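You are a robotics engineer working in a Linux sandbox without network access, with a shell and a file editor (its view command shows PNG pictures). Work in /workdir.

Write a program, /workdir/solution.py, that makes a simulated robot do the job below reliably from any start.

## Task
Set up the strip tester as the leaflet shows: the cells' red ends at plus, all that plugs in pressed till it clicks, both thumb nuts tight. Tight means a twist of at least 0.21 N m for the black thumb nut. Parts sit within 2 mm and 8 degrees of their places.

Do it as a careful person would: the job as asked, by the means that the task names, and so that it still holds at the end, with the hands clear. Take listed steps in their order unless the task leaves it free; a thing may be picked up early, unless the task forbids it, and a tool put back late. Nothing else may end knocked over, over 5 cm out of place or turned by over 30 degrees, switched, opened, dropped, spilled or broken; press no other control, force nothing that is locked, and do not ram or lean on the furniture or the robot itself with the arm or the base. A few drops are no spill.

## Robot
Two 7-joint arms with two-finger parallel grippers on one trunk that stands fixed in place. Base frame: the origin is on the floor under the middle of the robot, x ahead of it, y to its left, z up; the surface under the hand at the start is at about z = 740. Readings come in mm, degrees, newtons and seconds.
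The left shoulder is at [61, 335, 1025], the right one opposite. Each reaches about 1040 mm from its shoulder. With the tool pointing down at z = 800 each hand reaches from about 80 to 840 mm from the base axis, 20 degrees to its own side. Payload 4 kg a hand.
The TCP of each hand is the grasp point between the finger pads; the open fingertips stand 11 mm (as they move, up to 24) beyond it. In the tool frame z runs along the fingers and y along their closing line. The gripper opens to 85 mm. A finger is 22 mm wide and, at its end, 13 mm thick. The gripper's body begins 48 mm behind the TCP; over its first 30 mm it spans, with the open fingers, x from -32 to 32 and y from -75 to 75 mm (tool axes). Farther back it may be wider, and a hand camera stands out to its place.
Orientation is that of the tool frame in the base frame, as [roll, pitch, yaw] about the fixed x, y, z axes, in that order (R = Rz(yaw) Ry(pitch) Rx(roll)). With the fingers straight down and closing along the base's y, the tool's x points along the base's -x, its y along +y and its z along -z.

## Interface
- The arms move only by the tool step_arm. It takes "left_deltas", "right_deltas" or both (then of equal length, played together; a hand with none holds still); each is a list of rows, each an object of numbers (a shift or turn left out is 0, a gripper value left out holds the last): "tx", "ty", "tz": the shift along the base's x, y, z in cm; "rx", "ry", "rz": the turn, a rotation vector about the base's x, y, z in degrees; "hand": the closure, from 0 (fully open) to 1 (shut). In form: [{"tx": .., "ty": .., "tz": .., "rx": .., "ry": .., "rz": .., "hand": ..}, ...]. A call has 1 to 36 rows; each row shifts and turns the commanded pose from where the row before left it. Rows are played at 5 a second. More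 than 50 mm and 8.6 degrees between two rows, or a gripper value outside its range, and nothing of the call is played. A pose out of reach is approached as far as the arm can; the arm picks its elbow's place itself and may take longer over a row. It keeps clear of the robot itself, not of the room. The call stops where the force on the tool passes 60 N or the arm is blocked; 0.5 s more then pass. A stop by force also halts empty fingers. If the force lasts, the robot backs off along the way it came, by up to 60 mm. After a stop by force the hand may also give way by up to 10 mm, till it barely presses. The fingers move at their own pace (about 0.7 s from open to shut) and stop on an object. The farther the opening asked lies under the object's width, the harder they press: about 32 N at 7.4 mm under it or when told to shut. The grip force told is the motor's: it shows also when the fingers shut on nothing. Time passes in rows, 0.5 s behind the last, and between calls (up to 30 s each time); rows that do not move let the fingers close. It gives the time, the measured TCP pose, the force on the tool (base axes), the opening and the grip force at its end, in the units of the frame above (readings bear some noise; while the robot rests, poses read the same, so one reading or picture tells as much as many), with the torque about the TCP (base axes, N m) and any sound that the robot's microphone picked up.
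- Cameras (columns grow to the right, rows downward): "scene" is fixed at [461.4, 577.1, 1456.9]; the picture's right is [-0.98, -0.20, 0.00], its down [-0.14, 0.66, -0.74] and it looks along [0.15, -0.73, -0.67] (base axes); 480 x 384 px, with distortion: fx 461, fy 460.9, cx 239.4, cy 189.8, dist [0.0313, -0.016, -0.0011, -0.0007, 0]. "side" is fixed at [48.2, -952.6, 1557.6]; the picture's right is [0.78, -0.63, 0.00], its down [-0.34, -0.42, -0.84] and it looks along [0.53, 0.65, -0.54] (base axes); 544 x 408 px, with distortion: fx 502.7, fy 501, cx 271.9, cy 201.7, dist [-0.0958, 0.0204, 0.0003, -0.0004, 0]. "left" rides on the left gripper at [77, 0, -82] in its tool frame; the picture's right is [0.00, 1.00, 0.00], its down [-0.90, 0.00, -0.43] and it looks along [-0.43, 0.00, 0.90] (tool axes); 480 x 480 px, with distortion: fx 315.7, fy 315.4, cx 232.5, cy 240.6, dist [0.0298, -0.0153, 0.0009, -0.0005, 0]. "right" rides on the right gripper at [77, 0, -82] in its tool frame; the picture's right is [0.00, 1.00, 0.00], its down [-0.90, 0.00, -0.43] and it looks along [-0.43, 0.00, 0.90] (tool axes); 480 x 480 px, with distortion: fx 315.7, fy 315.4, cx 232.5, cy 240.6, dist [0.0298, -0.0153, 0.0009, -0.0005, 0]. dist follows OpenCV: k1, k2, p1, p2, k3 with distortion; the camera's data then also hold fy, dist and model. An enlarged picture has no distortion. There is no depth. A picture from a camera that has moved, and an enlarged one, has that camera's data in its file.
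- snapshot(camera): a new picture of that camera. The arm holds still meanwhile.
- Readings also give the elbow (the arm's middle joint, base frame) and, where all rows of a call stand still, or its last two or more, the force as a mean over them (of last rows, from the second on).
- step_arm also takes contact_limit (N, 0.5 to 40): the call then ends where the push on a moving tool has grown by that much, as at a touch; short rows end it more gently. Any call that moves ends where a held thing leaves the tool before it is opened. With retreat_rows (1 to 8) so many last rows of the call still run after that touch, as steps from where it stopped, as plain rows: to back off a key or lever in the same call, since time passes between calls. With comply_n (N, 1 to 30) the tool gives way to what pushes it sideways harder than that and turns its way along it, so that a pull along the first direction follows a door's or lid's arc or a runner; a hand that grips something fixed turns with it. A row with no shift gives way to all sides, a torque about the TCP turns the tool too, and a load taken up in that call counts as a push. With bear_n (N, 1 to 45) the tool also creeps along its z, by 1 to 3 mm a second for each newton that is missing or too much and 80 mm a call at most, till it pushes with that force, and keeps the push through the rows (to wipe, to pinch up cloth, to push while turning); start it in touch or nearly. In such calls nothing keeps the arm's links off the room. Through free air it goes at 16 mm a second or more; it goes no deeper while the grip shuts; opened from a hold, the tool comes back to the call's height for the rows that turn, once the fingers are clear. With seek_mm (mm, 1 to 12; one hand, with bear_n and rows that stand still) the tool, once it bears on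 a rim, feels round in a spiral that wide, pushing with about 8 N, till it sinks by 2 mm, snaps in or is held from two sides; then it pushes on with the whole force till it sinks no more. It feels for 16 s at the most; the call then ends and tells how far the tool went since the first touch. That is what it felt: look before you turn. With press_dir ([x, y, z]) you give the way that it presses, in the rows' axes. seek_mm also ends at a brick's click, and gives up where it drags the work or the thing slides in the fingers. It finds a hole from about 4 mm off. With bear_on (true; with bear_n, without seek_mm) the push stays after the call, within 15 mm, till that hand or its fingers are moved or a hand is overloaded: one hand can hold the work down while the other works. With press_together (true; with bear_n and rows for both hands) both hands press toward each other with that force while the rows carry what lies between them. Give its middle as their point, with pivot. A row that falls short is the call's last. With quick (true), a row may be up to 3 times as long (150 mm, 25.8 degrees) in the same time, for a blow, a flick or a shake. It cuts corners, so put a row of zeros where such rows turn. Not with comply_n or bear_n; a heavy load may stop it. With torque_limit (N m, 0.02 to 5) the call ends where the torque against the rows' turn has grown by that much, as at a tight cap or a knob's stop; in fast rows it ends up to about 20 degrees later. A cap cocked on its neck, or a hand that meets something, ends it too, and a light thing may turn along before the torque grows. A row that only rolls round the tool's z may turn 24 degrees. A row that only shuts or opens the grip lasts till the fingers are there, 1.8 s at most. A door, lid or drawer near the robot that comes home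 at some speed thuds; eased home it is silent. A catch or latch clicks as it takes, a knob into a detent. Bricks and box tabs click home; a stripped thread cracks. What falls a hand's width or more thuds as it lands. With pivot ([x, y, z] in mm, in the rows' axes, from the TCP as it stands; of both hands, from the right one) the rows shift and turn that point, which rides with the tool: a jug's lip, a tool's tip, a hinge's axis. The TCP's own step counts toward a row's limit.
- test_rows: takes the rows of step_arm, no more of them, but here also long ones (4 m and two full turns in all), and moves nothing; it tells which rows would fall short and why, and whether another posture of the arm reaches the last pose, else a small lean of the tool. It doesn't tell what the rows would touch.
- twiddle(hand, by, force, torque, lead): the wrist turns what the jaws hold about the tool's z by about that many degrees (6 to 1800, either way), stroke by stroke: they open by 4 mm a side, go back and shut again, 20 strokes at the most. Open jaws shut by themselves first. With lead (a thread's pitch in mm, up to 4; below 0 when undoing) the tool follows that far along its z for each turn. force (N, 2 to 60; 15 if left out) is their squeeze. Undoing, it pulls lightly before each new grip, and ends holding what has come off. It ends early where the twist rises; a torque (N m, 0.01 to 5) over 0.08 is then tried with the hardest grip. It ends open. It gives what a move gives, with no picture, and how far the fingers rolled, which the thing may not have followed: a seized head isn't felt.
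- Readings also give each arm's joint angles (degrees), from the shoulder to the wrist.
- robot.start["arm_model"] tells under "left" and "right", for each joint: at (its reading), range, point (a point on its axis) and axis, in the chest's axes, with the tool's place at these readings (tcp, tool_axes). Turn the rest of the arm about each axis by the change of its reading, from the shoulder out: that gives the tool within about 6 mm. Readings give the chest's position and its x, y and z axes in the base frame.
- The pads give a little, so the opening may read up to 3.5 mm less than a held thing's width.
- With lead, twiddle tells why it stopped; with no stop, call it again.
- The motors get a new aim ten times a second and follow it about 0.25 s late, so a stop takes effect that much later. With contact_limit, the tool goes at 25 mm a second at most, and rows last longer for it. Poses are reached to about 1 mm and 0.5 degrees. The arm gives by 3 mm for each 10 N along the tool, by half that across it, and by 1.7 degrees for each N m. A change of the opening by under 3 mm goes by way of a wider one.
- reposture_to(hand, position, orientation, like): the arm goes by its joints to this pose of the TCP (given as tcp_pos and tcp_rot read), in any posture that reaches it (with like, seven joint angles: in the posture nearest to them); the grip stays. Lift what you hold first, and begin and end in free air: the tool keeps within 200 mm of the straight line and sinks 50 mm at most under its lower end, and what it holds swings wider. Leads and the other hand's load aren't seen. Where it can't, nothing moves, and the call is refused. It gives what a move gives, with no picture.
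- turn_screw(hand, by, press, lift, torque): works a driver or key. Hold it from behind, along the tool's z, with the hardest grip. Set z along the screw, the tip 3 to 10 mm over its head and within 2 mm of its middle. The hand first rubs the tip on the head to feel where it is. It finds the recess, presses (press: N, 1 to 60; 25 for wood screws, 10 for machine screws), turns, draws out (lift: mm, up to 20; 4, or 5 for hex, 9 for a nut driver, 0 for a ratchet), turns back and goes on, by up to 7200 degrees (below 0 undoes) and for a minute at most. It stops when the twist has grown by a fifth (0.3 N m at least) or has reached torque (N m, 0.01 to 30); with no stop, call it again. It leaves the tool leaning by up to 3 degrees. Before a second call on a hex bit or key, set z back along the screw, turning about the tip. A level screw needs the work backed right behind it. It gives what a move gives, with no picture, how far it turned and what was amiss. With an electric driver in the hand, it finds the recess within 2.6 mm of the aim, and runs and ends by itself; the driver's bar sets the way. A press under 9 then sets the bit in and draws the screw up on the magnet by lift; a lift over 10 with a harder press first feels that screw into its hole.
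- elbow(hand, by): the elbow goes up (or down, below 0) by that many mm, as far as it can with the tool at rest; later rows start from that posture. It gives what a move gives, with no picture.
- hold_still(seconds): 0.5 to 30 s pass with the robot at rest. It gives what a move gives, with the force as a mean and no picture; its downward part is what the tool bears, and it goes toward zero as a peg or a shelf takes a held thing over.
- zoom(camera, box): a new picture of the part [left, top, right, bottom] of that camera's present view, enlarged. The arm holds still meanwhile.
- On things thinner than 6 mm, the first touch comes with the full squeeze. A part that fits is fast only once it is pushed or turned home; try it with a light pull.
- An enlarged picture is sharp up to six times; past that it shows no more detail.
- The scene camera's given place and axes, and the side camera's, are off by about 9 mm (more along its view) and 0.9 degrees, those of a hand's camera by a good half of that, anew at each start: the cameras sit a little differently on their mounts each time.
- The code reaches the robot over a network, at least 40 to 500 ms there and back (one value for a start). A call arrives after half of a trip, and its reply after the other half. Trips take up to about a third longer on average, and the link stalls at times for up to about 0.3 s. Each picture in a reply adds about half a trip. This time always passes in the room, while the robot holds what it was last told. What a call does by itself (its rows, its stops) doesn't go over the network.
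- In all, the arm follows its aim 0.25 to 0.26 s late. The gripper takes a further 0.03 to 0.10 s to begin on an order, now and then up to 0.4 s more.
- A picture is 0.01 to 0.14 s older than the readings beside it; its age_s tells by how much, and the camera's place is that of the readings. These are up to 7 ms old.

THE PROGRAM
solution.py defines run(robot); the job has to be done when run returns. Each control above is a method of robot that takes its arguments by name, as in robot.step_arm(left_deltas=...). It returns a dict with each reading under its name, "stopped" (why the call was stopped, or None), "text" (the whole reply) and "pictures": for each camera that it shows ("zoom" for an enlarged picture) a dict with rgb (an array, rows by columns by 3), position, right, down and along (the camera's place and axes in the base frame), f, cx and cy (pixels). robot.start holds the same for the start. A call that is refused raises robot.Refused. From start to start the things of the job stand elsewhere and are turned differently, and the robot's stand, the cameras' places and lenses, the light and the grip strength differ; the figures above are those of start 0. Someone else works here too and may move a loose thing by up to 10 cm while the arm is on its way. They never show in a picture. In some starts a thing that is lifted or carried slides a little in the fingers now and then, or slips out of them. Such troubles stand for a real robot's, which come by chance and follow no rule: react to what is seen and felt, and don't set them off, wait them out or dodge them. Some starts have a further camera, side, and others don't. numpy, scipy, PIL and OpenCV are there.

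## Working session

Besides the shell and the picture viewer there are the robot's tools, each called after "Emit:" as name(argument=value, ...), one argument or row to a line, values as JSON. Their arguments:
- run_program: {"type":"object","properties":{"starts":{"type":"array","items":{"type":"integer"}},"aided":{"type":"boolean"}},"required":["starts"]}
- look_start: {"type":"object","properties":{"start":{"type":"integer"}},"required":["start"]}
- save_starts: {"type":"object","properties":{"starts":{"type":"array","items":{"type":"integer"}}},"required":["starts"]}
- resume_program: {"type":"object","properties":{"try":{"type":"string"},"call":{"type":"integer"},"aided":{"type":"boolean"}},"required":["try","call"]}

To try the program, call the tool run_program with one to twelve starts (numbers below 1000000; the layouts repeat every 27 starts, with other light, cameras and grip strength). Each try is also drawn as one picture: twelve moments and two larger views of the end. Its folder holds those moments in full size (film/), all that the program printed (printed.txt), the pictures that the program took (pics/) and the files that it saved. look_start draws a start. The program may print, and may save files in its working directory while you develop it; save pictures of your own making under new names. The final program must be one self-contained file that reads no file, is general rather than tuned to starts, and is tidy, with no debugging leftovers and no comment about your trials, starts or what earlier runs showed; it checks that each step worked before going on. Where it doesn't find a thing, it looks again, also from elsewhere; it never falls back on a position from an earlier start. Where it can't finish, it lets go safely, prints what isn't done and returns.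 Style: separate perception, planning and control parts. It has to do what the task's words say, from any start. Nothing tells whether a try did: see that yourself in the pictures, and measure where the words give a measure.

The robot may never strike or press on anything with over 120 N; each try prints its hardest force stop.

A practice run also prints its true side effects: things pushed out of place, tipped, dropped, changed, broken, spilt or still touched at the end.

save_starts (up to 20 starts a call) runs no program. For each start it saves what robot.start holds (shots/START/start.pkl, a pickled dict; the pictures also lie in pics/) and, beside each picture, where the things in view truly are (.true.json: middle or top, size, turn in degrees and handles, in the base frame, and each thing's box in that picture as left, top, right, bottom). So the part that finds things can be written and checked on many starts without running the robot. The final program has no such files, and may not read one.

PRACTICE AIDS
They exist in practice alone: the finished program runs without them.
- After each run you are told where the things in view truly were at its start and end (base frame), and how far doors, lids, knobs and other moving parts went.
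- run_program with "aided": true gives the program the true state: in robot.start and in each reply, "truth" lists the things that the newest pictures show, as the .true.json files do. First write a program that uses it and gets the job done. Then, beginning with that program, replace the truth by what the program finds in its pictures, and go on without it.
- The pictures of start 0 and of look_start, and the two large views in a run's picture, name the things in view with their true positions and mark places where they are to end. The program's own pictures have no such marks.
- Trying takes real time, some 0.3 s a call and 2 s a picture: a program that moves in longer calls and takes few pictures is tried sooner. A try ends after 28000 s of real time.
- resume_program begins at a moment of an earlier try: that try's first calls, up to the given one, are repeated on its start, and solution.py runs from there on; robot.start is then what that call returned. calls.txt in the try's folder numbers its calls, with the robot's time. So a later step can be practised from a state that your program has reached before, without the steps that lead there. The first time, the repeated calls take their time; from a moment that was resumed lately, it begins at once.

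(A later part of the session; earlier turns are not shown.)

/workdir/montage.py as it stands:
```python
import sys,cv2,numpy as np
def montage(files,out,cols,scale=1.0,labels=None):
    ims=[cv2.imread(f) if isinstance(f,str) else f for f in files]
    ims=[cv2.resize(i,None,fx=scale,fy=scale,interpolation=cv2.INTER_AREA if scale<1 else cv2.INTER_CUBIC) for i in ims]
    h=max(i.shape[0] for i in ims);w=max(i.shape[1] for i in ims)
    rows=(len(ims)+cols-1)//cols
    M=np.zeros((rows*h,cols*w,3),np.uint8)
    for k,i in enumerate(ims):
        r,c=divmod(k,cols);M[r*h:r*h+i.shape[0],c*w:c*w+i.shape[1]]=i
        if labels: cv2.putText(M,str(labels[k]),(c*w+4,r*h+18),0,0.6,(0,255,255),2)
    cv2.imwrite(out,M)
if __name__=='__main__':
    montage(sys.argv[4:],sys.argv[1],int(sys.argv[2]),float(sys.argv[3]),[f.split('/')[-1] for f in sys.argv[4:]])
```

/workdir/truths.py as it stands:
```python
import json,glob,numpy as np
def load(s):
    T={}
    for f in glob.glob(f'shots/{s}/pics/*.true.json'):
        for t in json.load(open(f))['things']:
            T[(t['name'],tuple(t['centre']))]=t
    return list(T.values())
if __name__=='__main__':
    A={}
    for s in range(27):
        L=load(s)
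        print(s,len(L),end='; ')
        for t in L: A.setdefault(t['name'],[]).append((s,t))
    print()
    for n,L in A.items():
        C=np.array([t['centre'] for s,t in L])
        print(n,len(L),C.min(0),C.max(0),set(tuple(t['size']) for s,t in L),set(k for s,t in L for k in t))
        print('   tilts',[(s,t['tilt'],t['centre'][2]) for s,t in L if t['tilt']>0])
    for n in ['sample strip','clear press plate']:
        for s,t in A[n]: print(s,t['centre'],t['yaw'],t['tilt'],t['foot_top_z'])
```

View /workdir/v/a.png

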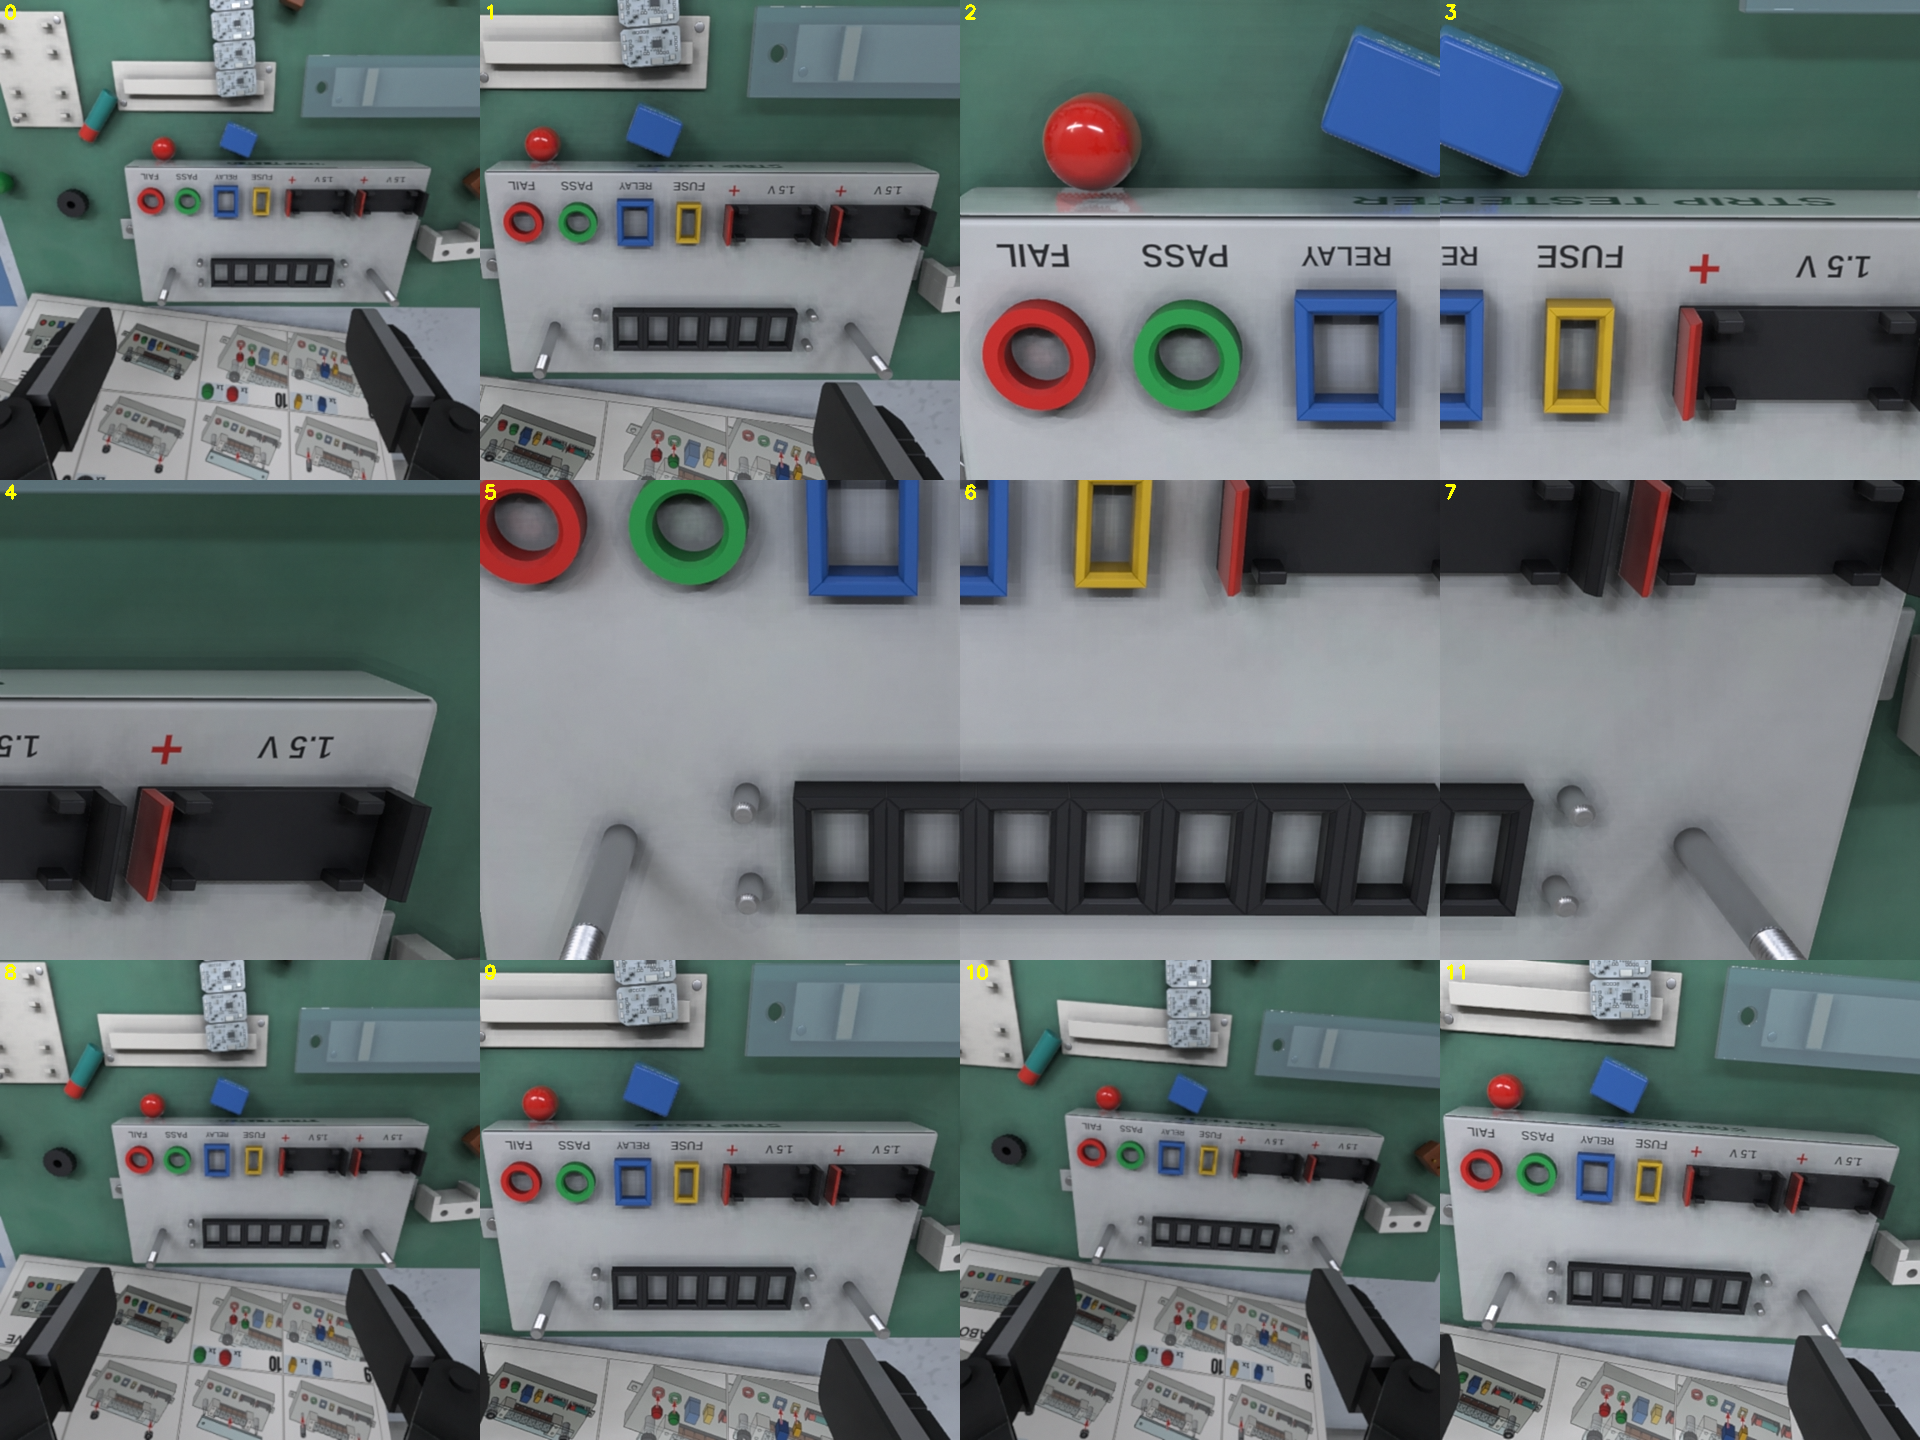

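View /workdir/v/b.png

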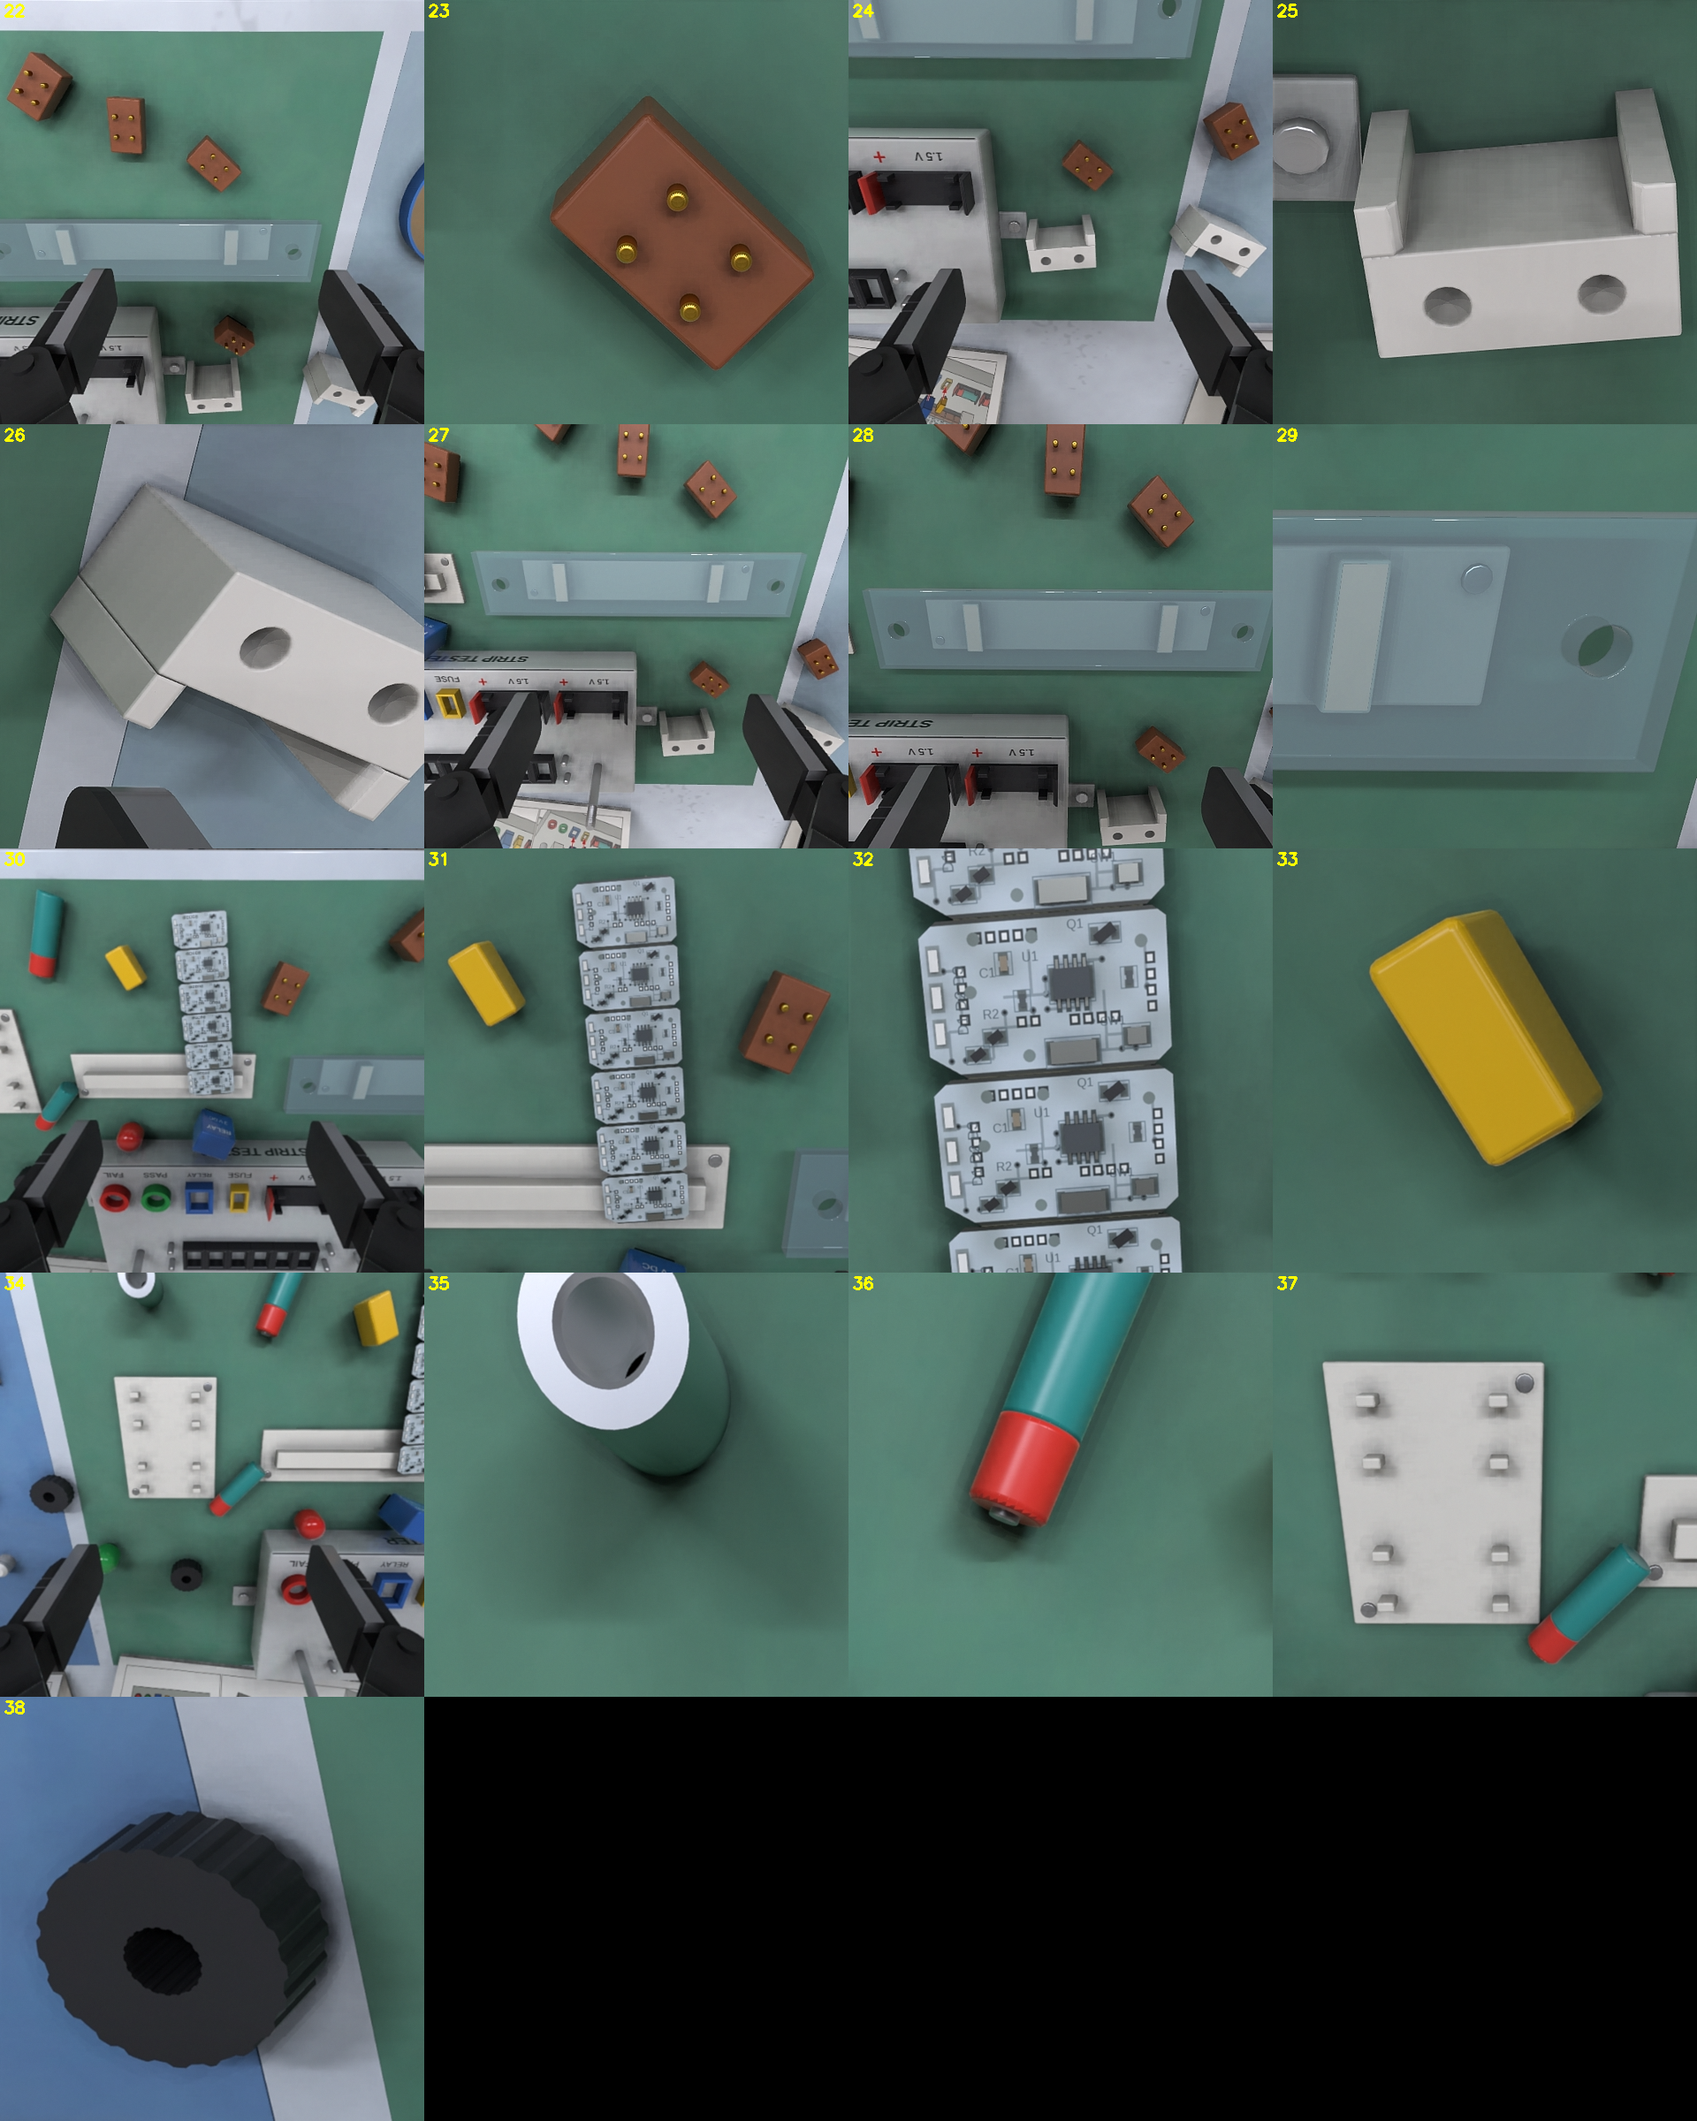

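```bash
cd /workdir; cat > t_kin.py <<'E'
import pickle,numpy as np
from scipy.spatial.transform import Rotation as Rot
def fk(m,q):
    R=np.eye(3);t=np.zeros(3);pts=[]
    for p,a,d in zip(m['point'],m['axis'],np.radians(np.array(q)-m['at'])):
        p=np.array(p);a=np.array(a)/np.linalg.norm(a);r=Rot.from_rotvec(a*d).as_matrix()
        pts.append(R@p+t)
        t=R@(p-r@p)+t;R=R@r
    return R@m['tcp']+t,R@np.array(m['tool_axes']).T,pts
S=[pickle.load(open(f'shots/{s}/start.pkl','rb')) for s in range(0,12)]
for h in ('left','right'):
    m=S[0]['arm_model'][h]
    for d in S:
        p,R,_=fk(m,d[h+'_joint angles']);print(h,np.round(p+d['chest position']-np.array(d[h+'_tcp_pos']),1),end=' ')
    print()
    for d in S[:3]:
        p,R,pts=fk(d['arm_model'][h],[0]*7);print(np.round(p,1),np.round(R,2).tolist(),np.round(pts,1).tolist())
m=S[0]['arm_model']['right']
for q,p in [([16.5, 69.0, -46.8, 1.6, 46.4, 109.8, 162.2],[716.3,-131.4,982.3]),([2.3, 51.1, -36.4, 71.5, 30.3, 66.6, 139.7],[604.8,-132.6,862.])]:
    print(fk(m,q)[0]+[0,0,1024.9]-p)
E
python3 t_kin.py; python3 -c "
from truths import *
for s in range(27):
    L=load(s)
    print(s,[(t['name'].split()[-1],int(t['centre'][0]),int(t['centre'][1]),int(min(np.hypot(t['centre'][0]-60,abs(t['centre'][1])-335),9999))) for t in L if np.hypot(t['centre'][0]-60,abs(t['centre'][1])-335)>715])
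"
```

```text
left [-0.5 -0.4  0.2] left [ 0.3 -0.2 -0. ] left [-0.   0.1  0.3] left [-0.4 -0.5 -0. ] left [ 0.2  0.3 -0.3] left [ 0.4  0.1 -0. ] left [ 0.  -0.1 -0.1] left [-0.2  0.2 -0.1] left [ 0.1 -0.5 -0. ] left [0.1 0.1 0.1] left [ 0.  -0.1 -0.1] left [-0.3  0.4 -0.6] 
[  60.   328.7 1044.6] [[-1.0, -0.0, 0.0], [0.0, -1.0, 0.0], [0.0, 0.0, 1.0]] [[60.0, 330.0, -128.4], [60.0, 335.3, 0.0], [60.0, 341.8, 210.4], [60.1, 335.4, 420.8], [60.1, 329.0, 629.2], [60.1, 328.8, 735.1], [60.1, 328.7, 902.5]]
[  60.   328.8 1044.6] [[-1.0, 0.0, -0.0], [-0.0, -1.0, 0.0], [-0.0, 0.0, 1.0]] [[60.0, 330.0, -128.4], [59.9, 335.4, 0.0], [60.0, 341.8, 210.4], [60.0, 335.4, 420.8], [59.9, 329.0, 629.2], [60.0, 328.9, 735.1], [60.0, 328.7, 902.5]]
[  60.   328.4 1044.6] [[-1.0, -0.0, -0.0], [0.0, -1.0, -0.0], [-0.0, -0.0, 1.0]] [[60.0, 330.0, -128.4], [59.9, 335.4, 0.0], [60.0, 341.7, 210.4], [60.0, 335.3, 420.7], [60.0, 328.9, 629.2], [60.0, 328.7, 735.1], [60.0, 328.5, 902.5]]
right [ 0.6 -0.2  0.2] right [ 0.3 -0.2  0.1] right [0.2 0.7 0.3] right [ 0.2 -0.3  0. ] right [-0.   0.1 -0. ] right [ 0.4 -0.2 -0.2] right [-0.1 -0.  -0.2] right [0.3 0.7 0.6] right [-0.4  0.5  0.1] right [-0.5  0.  -0.1] right [ 0.5  0.2 -0.4] right [ 0.6  0.4 -0.2] 
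[  60.  -328.7 1044.6] [[-1.0, -0.0, -0.0], [0.0, -1.0, -0.0], [-0.0, -0.0, 1.0]] [[60.0, -330.0, -128.4], [60.0, -335.4, 0.0], [60.0, -341.8, 210.4], [60.0, -335.3, 420.7], [59.9, -328.9, 629.1], [60.0, -328.8, 735.1], [60.0, -328.6, 902.5]]
[  59.8 -328.6 1044.6] [[-1.0, 0.0, -0.0], [-0.0, -1.0, 0.0], [-0.0, 0.0, 1.0]] [[60.0, -330.0, -128.4], [60.0, -335.4, 0.0], [60.1, -341.7, 210.4], [60.0, -335.4, 420.7], [59.9, -329.0, 629.2], [59.9, -328.8, 735.1], [59.9, -328.6, 902.5]]
[  59.9 -328.7 1044.7] [[-1.0, -0.0, -0.0], [0.0, -1.0, 0.0], [-0.0, 0.0, 1.0]] [[60.0, -330.0, -128.4], [60.0, -335.3, 0.0], [60.0, -341.7, 210.4], [60.0, -335.3, 420.8], [60.0, -329.0, 629.3], [60.0, -328.8, 735.2], [60.0, -328.6, 902.7]]
[-0.0136094  -0.53775663 -0.41431383]
[-0.43687282  0.29678515 -0.59875848]
0 [('stop', 778, 214, 728), ('stop', 782, 99, 759)]
1 [('sleeve', 772, -248, 717), ('nut', 803, -113, 775), ('nut', 913, -181, 866)]
2 [('nut', 767, -227, 715), ('nut', 794, -289, 735)]
3 []
4 [('nut', 781, -233, 728)]
5 []
6 []
7 []
8 [('block', 786, 251, 730)]
9 []
10 [('stop', 813, 245, 758)]
11 [('stop', 945, 148, 904), ('sleeve', 797, -286, 738)]
12 []
13 [('block', 812, 307, 752)]
14 [('stop', 782, 330, 722), ('block', 780, 382, 721), ('nut', 787, -93, 766), ('nut', 822, -184, 776)]
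15 [('stop', 782, 376, 723)]
16 []
17 [('nut', 774, -70, 761)]
18 []
19 [('nut', 772, -155, 734)]
20 [('nut', 766, -180, 722)]
21 [('sleeve', 859, -230, 805), ('nut', 816, -230, 763)]
22 [('nut', 778, -340, 718)]
23 []
24 [('sleeve', 768, -177, 725)]
25 []
26 [('sleeve', 781, -87, 762), ('sleeve', 834, -217, 782), ('block', 776, -155, 738)]
```

```bash
cd /workdir; cat > exlib.py <<'E'
import numpy as np, pickle, time
from scipy.spatial.transform import Rotation as Rot
def R_of(r): return Rot.from_euler('xyz',r,degrees=True).as_matrix()
def rv(v): return Rot.from_rotvec(v,degrees=True).as_matrix()
D=R_of([180,0,180])
def ori(yaw,lean=(0,0)):
    # lean: degrees that the fingers point toward +x, +y
    return rv([lean[1],-lean[0],0])@rv([0,0,yaw])@D
def split(R):
    z=R[:,2];h=np.hypot(z[0],z[1]);a=np.degrees(np.arctan2(h,-z[2]))
    lean=z[:2]/max(h,1e-9)*a
    Y=rv([lean[1],-lean[0],0]).T@R@D.T
    return np.degrees(np.arctan2(Y[1,0],Y[0,0])),lean
class X:
    def __init__(s,robot):
        s.r=robot;s.st=robot.start;s.log=[];s.yaw={h:split(s.pose(h)[1])[0] for h in ('left','right')}
    def pose(s,h): return np.array(s.st[h+'_tcp_pos']),R_of(s.st[h+'_tcp_rot'])
    def go(s,hand,p,yaw,lean=(0,0),grip=None,step=45,**kw):
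        p0,R0=s.pose(hand);y0,l0=split(R0);y0+=360*round((s.yaw[hand]-y0)/360)
        p=np.array(p,float);lean=np.array(lean,float)
        n=int(max(np.linalg.norm(p-p0)/step,(abs(yaw-y0)+np.linalg.norm(lean-l0))/8,0))+1
        rows=[];Rp=R0
        for k in range(1,n+1):
            R=ori(y0+(yaw-y0)*k/n,l0+(lean-l0)*k/n);w=Rot.from_matrix(R@Rp.T).as_rotvec(degrees=True);Rp=R;d=(p-p0)/n/10
            rows.append(dict(tx=d[0],ty=d[1],tz=d[2],rx=w[0],ry=w[1],rz=w[2]))
        if grip is not None: rows[0]['hand']=grip
        for k in range(0,n,36): s.st=s.r.step_arm(**{hand+'_deltas':rows[k:k+36]},**kw)
        p1,R1=s.pose(hand);s.yaw[hand]=yaw
        print(hand,'err',np.round(p1-p,1),np.round(Rot.from_matrix(R1@R.T).as_rotvec(degrees=True),1),s.st[hand+'_joint angles'],s.st['stopped'])
    def rows(s,hand,rows,**kw):
        s.st=s.r.step_arm(**{hand+'_deltas':rows},**kw);s.show(hand)
    def show(s,hand):
        t=s.st;print(' ',t['t'],t[hand+'_tcp_pos'],t[hand+'_tcp_rot'],'F',t[hand+'_contact_force'],'T',t[hand+'_wrist_torque'],'w',t[hand+'_gripper_width'],t[hand+'_grip_force'],t['stopped'],[l for l in t['text'].split('\n') if not l.startswith(('left_','right_','chest','t:'))])
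    def zoom(s,hand,P,rad,tag=''):
        p,R=s.pose(hand)
        c=p+R@np.array([76.5,0,-81.5]);A=R@np.array([[0,1,0],[-.903,0,-.43],[-.43,0,.903]]).T
        q=A.T@(np.array(P)-c);u=232.5+315.7*q[0]/q[2];v=240.6+315.4*q[1]/q[2];r=min(max(315*rad/q[2],20),240)
        u=np.clip(u,r,480-r);v=np.clip(v,r,480-r)
        box=[int(max(0,u-r)),int(max(0,v-r)),int(min(480,u+r)),int(min(480,v+r))]
        z=s.r.zoom(camera=hand,box=box)
        s.log.append(dict(tag=tag,hand=hand,p=p,R=R,pic=z['pictures']['zoom'],box=box,truth=z.get('truth'),st={k:v for k,v in s.st.items() if k!='pictures'}))
        return z
    def snap(s,hand,tag=''):
        p,R=s.pose(hand)
        z=s.r.snapshot(camera=hand)
        s.log.append(dict(tag=tag,hand=hand,p=p,R=R,pic=z['pictures'][hand],truth=z.get('truth'),st={k:v for k,v in s.st.items() if k!='pictures'}))
    def aim(s,hand,P,yaw,dist,lean=(0,0),ang=10):
        R=ori(yaw,lean);a=np.radians(ang)
        q=np.array([76.5,0,-81.5])+dist*np.array([-np.sin(a),0,np.cos(a)])
        s.go(hand,np.array(P)-R@q,yaw,lean)
    def save(s,n='log.pkl'): pickle.dump(s.log,open(n,'wb'))
E
cat exlib.py > solution.py; cat >> solution.py <<'E'
def run(robot):
    x=X(robot)
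    T=np.array([600,20,770])
    t0=time.time()
    x.go('left',[400,350,1000],0)
    for i in range(3): x.rows('left',[dict(tx=0)])
    for i in range(4): x.rows('left',[dict(tx=0.03)])
    for i in range(4): x.go('left',[400,350,1000],0)
    for i in range(3): x.rows('left',[dict(ty=0.1)])
    for i in range(3): x.rows('left',[dict(ty=-0.1)])
    print('time',time.time()-t0)
    for hand,sg in (('right',-1),('left',1)):
        for yaw,lean,ang,dist in [(0,(0,0),12,270),(0,(25,0),20,270),(45,(0,0),20,270),(90,(0,0),15,280),(90,(20,0),20,250),(135,(10,-10*sg),12,280),(180,(10,0),5,300)]:
            x.aim(hand,T,sg*yaw,dist,lean,ang)
            x.zoom(hand,T,165,'cal')
            if hand=='right':
                for dx,dy in ((-40,-70),(-40,70),(40,-70),(40,70)): x.zoom(hand,T+[dx,dy,0],75,'det')
        x.go(hand,[400,sg*350,1000],0)
    print('time',time.time()-t0)
    # the left gripper seen by the right camera
    x.go('left',[450,150,980],0)
    x.aim('right',[450,150,1060],0,330,(0,75),25)
    x.snap('right','grip')
    for yaw,g in ((90,0),(90,.5),(90,.75),(90,1),(180,1)):
        x.go('left',[450,150,980],yaw,grip=g);x.rows('left',[dict(hand=g)])
        x.snap('right','grip');x.zoom('right',[450,150,1010],85,'grip');x.snap('left','self')
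    x.save()
    print('time',time.time()-t0)
E
```

```text
(no output)
```

Emit:
run_program(
  starts=[4],
  aided=true,
)

```text
start 4: the program ran to its end; ended at 104 s after 104 calls; force stops 0; side effects: none; picture: runs/006_start4/film.png
truly, at the start (base frame, mm): white end stop middle [418.0, 40.0, 756.0], turned 139.0 degrees; spacer sleeve middle [633.0, -254.0, 756.0], turned 92.0 degrees; white end stop middle [673.0, 264.0, 756.0], turned -53.0 degrees; spacer sleeve middle [538.0, -51.0, 756.0], turned -69.0 degrees; sample strip middle [483.0, -61.0, 755.0], turned -90.0 degrees; clear press plate middle [485.0, 150.0, 756.0], turned -90.0 degrees; brown probe block middle [410.0, 247.0, 752.0], turned -56.0 degrees; brown probe block middle [544.0, 234.0, 752.0], turned -67.0 degrees; brown probe block middle [600.0, 284.0, 752.0], turned -51.0 degrees; brown probe block middle [421.0, 109.0, 752.0], turned 148.0 degrees; brown probe block middle [372.0, 112.0, 752.0], turned -90.0 degrees; brown probe block middle [603.0, 197.0, 752.0], turned 55.0 degrees; black thumb nut middle [692.0, -217.0, 747.0], turned 4.0 degrees; black thumb nut middle [781.0, -233.0, 747.0], turned 176.0 degrees; teal round cell middle [389.0, -194.0, 747.0], turned 138.0 degrees; teal round cell middle [620.0, -185.0, 747.0], turned 103.0 degrees
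truly, at the end (base frame, mm): white end stop middle [418.0, 40.0, 756.0], turned 139.0 degrees; spacer sleeve middle [633.0, -254.0, 756.0], turned 92.0 degrees; white end stop middle [673.0, 264.0, 756.0], turned -53.0 degrees; spacer sleeve middle [538.0, -51.0, 756.0], turned -69.0 degrees; sample strip middle [483.0, -61.0, 755.0], turned -90.0 degrees; clear press plate middle [485.0, 150.0, 756.0], turned -90.0 degrees; brown probe block middle [410.0, 247.0, 752.0], turned -56.0 degrees; brown probe block middle [544.0, 234.0, 752.0], turned -67.0 degrees; brown probe block middle [600.0, 284.0, 752.0], turned -51.0 degrees; brown probe block middle [421.0, 109.0, 752.0], turned 148.0 degrees; brown probe block middle [372.0, 112.0, 752.0], turned -90.0 degrees; brown probe block middle [603.0, 197.0, 752.0], turned 55.0 degrees; black thumb nut middle [692.0, -217.0, 747.0], turned 4.0 degrees; black thumb nut middle [781.0, -233.0, 747.0], turned 176.0 degrees; teal round cell middle [389.0, -194.0, 747.0], turned 138.0 degrees; teal round cell middle [620.0, -185.0, 747.0], turned 103.0 degrees
7, 32.2, -9.6, 82.9, 2.5, 51.4, 12.5] None
right err [ 0.4 -0.8 -0.1] [ 0.3  0.1 -0. ] [44.3, 33.2, 6.0, 74.8, 3.1, 64.4, -40.7] None
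right err [-0.5  0.7 -0.3] [0.2 0.  0.2] [-37.4, 10.7, -39.4, 106.5, 7.2, 65.4, 175.6] None
left err [ 0.1  0.2 -1. ] [0.2 0.2 0.1] [18.7, 54.7, -32.9, 42.7, 26.4, 88.0, 139.7] None
left err [-0.7 -0.2  0.3] [-0.2 -0.1  0. ] [31.4, 29.8, -18.0, 99.6, 42.4, 41.2, 104.1] None
left err [ 0.  -0.9  0.3] [-0.1 -0.1 -0.3] [23.7, 48.9, -19.0, 52.7, 14.4, 80.3, 96.4] None
left err [ 0.4  0.4 -0.5] [-0. -0.  0.] [25.6, 47.8, -9.8, 50.1, 7.3, 82.6, 56.8] None
left err [-0.   0.2  1. ] [ 0.  -0.1  0.1] [33.5, 34.1, -10.0, 88.9, 26.8, 45.0, 31.8] None
left err [ 0.7 -0.7 -0.8] [-0.2  0.1  0.1] [18.2, 30.3, -11.2, 86.4, 1.5, 50.3, 16.9] None
left err [-0.1  0.6 -0.9] [ 0.   0.1 -0.1] [40.5, 29.9, 4.7, 80.5, 4.0, 61.7, -38.2] None
left err [-0.5 -1.   1.2] [0.1 0.  0. ] [-37.4, 10.6, -39.7, 106.3, 7.5, 65.7, 175.0] None
time 97.53896522521973
left err [-0.3 -0.4  0.5] [0.2 0.1 0.1] [-3.6, 25.5, -41.4, 93.4, 18.0, 68.1, 138.0] None
right err [ 1.1 -0.5  0.6] [-0.2 -0.   0.2] [-55.2, 65.0, -101.6, 119.7, 1.9, 26.5, 154.6] None
left err [ 0.   0.1 -1.2] [ 0.2 -0.4 -0.1] [9.9, 21.4, -20.7, 94.5, 8.5, 65.3, 57.2] None
  87.8 [450.0, 150.2, 978.8] [-179.6, 0.2, -90.2] F [-0.1, -0.5, -0.5] T [-0.04, -0.01, -0.03] w 85.3 0.0 None ["left joints allow a turn about the tool's z of: [170.0, -300.0]"]
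left err [ 0.3 -0.3 -0.2] [-0.1  0.1 -0. ] [9.6, 21.6, -20.7, 94.0, 8.0, 65.9, 57.6] None
  91.4 [450.3, 149.7, 979.9] [179.9, -0.1, -89.9] F [0.1, 0.2, 0.6] T [0.01, 0.0, 0.02] w 42.4 0.0 None ["left joints allow a turn about the tool's z of: [170.0, -300.0]"]
left err [ 0.2 -0.3 -0.2] [-0.1  0.1 -0. ] [9.6, 21.6, -20.7, 94.0, 8.0, 65.9, 57.6] None
  94.5 [450.2, 149.7, 979.8] [179.9, -0.1, -90.0] F [0.6, 0.3, 0.3] T [0.0, 0.0, -0.03] w 21.4 0.0 None ["left joints allow a turn about the tool's z of: [170.0, -300.0]"]
left err [0.3 0.8 0.1] [-0.1  0.1 -0. ] [9.5, 21.5, -20.7, 94.0, 8.0, 65.9, 57.8] None
  97.6 [450.3, 150.8, 980.0] [179.9, -0.1, -90.0] F [0.1, 0.3, 0.5] T [-0.02, 0.0, -0.01] w 0.0 26.6 None ["left joints allow a turn about the tool's z of: [170.0, -300.0]"]
left err [-0.6  0.   0.6] [0.2 0.1 0.1] [23.2, 20.1, -2.0, 94.4, 0.9, 65.7, -25.6] None
  102.8 [449.2, 149.8, 980.1] [-179.8, 0.1, -0.1] F [0.2, -0.7, 0.5] T [0.02, 0.03, 0.01] w 0.0 26.7 None ["left joints allow a turn about the tool's z of: [260.0, -210.0]"]
time 136.6244204044342
```

```bash
cd /workdir; cat runs/006_start4/printed.txt | cut -c1-220 | head -30
```

```text
left err [-0.8 -1.2 -0.3] [-0.1  0.   0. ] [-35.4, 10.3, -37.2, 106.5, 6.8, 65.4, 175.8] None
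  3.1 [399.4, 348.4, 1000.0] [180.0, 0.0, 180.0] F [0.0, 0.7, -1.1] T [0.01, 0.03, 0.01] w 85.3 0.0 None ["left joints allow a turn about the tool's z of: [0.0, -360.0]"]
  4.0 [399.4, 348.4, 1000.0] [180.0, 0.0, 180.0] F [-1.1, -0.1, 0.5] T [0.01, -0.02, -0.01] w 85.3 0.1 None ["left joints allow a turn about the tool's z of: [0.0, -360.0]"]
  5.0 [399.4, 348.4, 1000.0] [180.0, 0.0, 180.0] F [-0.2, -0.6, -0.2] T [-0.01, 0.01, 0.0] w 85.3 0.1 None ["left joints allow a turn about the tool's z of: [0.0, -360.0]"]
  6.0 [400.6, 349.5, 1000.0] [180.0, 0.0, 180.0] F [0.0, 0.6, -1.0] T [0.02, -0.03, -0.02] w 85.3 0.1 None ["left joints allow a turn about the tool's z of: [0.0, -360.0]"]
  7.0 [400.5, 349.4, 1000.1] [180.0, 0.0, 180.0] F [0.2, -0.1, -1.0] T [-0.02, 0.02, -0.02] w 85.3 0.1 None ["left joints allow a turn about the tool's z of: [0.0, -360.0]"]
  8.0 [400.7, 350.5, 1000.1] [180.0, 0.0, 180.0] F [1.0, 0.9, -1.0] T [0.01, 0.02, -0.03] w 85.3 0.0 None ["left joints allow a turn about the tool's z of: [0.0, -360.0]"]
  8.9 [401.5, 350.2, 999.9] [180.0, 0.0, 180.0] F [0.1, -0.3, -0.1] T [0.0, 0.05, -0.04] w 85.3 0.1 None ["left joints allow a turn about the tool's z of: [0.0, -360.0]"]
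left err [0.7 0.3 0. ] [0. 0. 0.] [-35.3, 10.4, -37.0, 106.3, 6.9, 65.5, 175.9] None
left err [-0.4  0.4  0.2] [0. 0. 0.] [-35.4, 10.3, -37.0, 106.4, 6.8, 65.4, 176.0] None
left err [-0.5 -0.6  0.1] [0. 0. 0.] [-35.3, 10.3, -37.0, 106.4, 6.8, 65.5, 175.8] None
left err [0.6 0.4 0. ] [0. 0. 0.] [-35.3, 10.5, -37.0, 106.3, 6.9, 65.5, 175.9] None
  13.8 [400.6, 351.2, 1000.1] [180.0, 0.0, 180.0] F [-0.3, -0.5, -0.3] T [-0.01, 0.02, -0.02] w 85.3 0.1 None ["left joints allow a turn about the tool's z of: [0.0, -360.0]"]
  14.7 [400.7, 352.0, 1000.0] [180.0, 0.0, 180.0] F [0.0, -0.5, -0.8] T [0.02, 0.0, 0.01] w 85.3 0.1 None ["left joints allow a turn about the tool's z of: [0.0, -360.0]"]
  15.7 [400.7, 353.2, 1000.3] [180.0, 0.0, 180.0] F [-0.1, 0.1, 0.2] T [-0.01, 0.02, 0.0] w 85.3 0.1 None ["left joints allow a turn about the tool's z of: [0.0, -360.0]"]
  16.7 [400.7, 351.8, 1000.1] [180.0, 0.0, 180.0] F [-0.6, -0.8, 0.4] T [0.0, 0.03, -0.02] w 85.3 0.0 None ["left joints allow a turn about the tool's z of: [0.0, -360.0]"]
  17.6 [400.4, 351.1, 1000.1] [180.0, 0.0, 180.0] F [0.0, 0.8, 0.7] T [-0.01, -0.01, 0.03] w 85.3 0.0 None ["left joints allow a turn about the tool's z of: [0.0, -360.0]"]
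  18.6 [400.3, 350.0, 1000.2] [180.0, 0.0, 180.0] F [0.5, 0.1, 0.0] T [0.02, 0.0, 0.02] w 85.3 0.1 None ["left joints allow a turn about the tool's z of: [0.0, -360.0]"]
time 15.073296070098877
right err [-0.6 -0.9 -0.9] [-0.1  0.1  0. ] [23.7, 58.4, -32.7, 34.2, 27.4, 92.0, 138.6] None
right err [ 1.5  0.2 -0.6] [0.2 0.  0.1] [34.1, 33.5, -20.1, 93.4, 43.4, 45.8, 101.9] None
right err [-0.2  0.9  0.4] [-0.1 -0.2  0.1] [27.4, 52.8, -20.7, 45.0, 16.6, 84.2, 93.2] None
right err [-0.7 -0.1  1. ] [ 0.2 -0.  -0.2] [28.4, 51.5, -12.5, 42.7, 9.6, 86.3, 53.0] None
right err [-0.   0.1  0.1] [-0.1  0.2  0.1] [37.6, 37.4, -9.2, 82.7, 26.0, 48.7, 30.5] None
right err [-0.4 -0.5 -1.3] [-0.1 -0.2 -0. ] [23.7, 32.2, -9.6, 82.9, 2.5, 51.4, 12.5] None
right err [ 0.4 -0.8 -0.1] [ 0.3  0.1 -0. ] [44.3, 33.2, 6.0, 74.8, 3.1, 64.4, -40.7] None
right err [-0.5  0.7 -0.3] [0.2 0.  0.2] [-37.4, 10.7, -39.4, 106.5, 7.2, 65.4, 175.6] None
left err [ 0.1  0.2 -1. ] [0.2 0.2 0.1] [18.7, 54.7, -32.9, 42.7, 26.4, 88.0, 139.7] None
left err [-0.7 -0.2  0.3] [-0.2 -0.1  0. ] [31.4, 29.8, -18.0, 99.6, 42.4, 41.2, 104.1] None
left err [ 0.  -0.9  0.3] [-0.1 -0.1 -0.3] [23.7, 48.9, -19.0, 52.7, 14.4, 80.3, 96.4] None
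```

```bash
cd /workdir; python3 -c "
from montage import *
import pickle
L=pickle.load(open('runs/006_start4/log.pkl','rb'))
I=[i for i,l in enumerate(L) if l['tag']=='cal']
montage([L[i]['pic']['rgb'][:,:,::-1] for i in I[:8]],'v/a.png',4,1.0,I)
I=[i for i,l in enumerate(L) if l['tag'] in('grip','self')]
print(I)
montage([L[i]['pic']['rgb'][:,:,::-1] for i in I],'v/b.png',4,1.0,I)
for l in L[:3]: print(l['p'],l['pic']['position'],l['R'].T@(l['pic']['position']-l['p']))
print(np.round([l['R'].T@(l['pic']['position']-l['p']) for l in L if l['tag']=='cal'],1))
"
```

```text
[42, 43, 44, 45, 46, 47, 48, 49, 50, 51, 52, 53, 54, 55, 56, 57]
[619.8  19.1 951.7] [ 542.7   20.2 1032. ] [ 77.24003244   0.96008353 -80.16711064]
[619.8  19.1 951.7] [ 542.7   20.5 1033. ] [ 77.24177777   1.25833775 -81.16763119]
[619.8  19.1 951.7] [ 542.7   20.4 1032.9] [ 77.24160323   1.15851243 -81.06745697]
[[ 77.2   1.  -80.2]
 [ 77.1   1.4 -80.7]
 [ 77.2   0.8 -80.9]
 [ 78.   -0.4 -80.5]
 [ 77.8  -0.1 -80.3]
 [ 77.2  -1.  -80.3]
 [ 76.8  -1.4 -80.6]
 [ 77.2  -0.1 -81.1]
 [ 76.   -0.5 -81.3]
 [ 76.7  -0.4 -81.1]
 [ 77.6   0.  -81.9]
 [ 77.4   0.  -80.6]
 [ 77.3   0.  -80.5]
 [ 77.    0.3 -81.5]]
```

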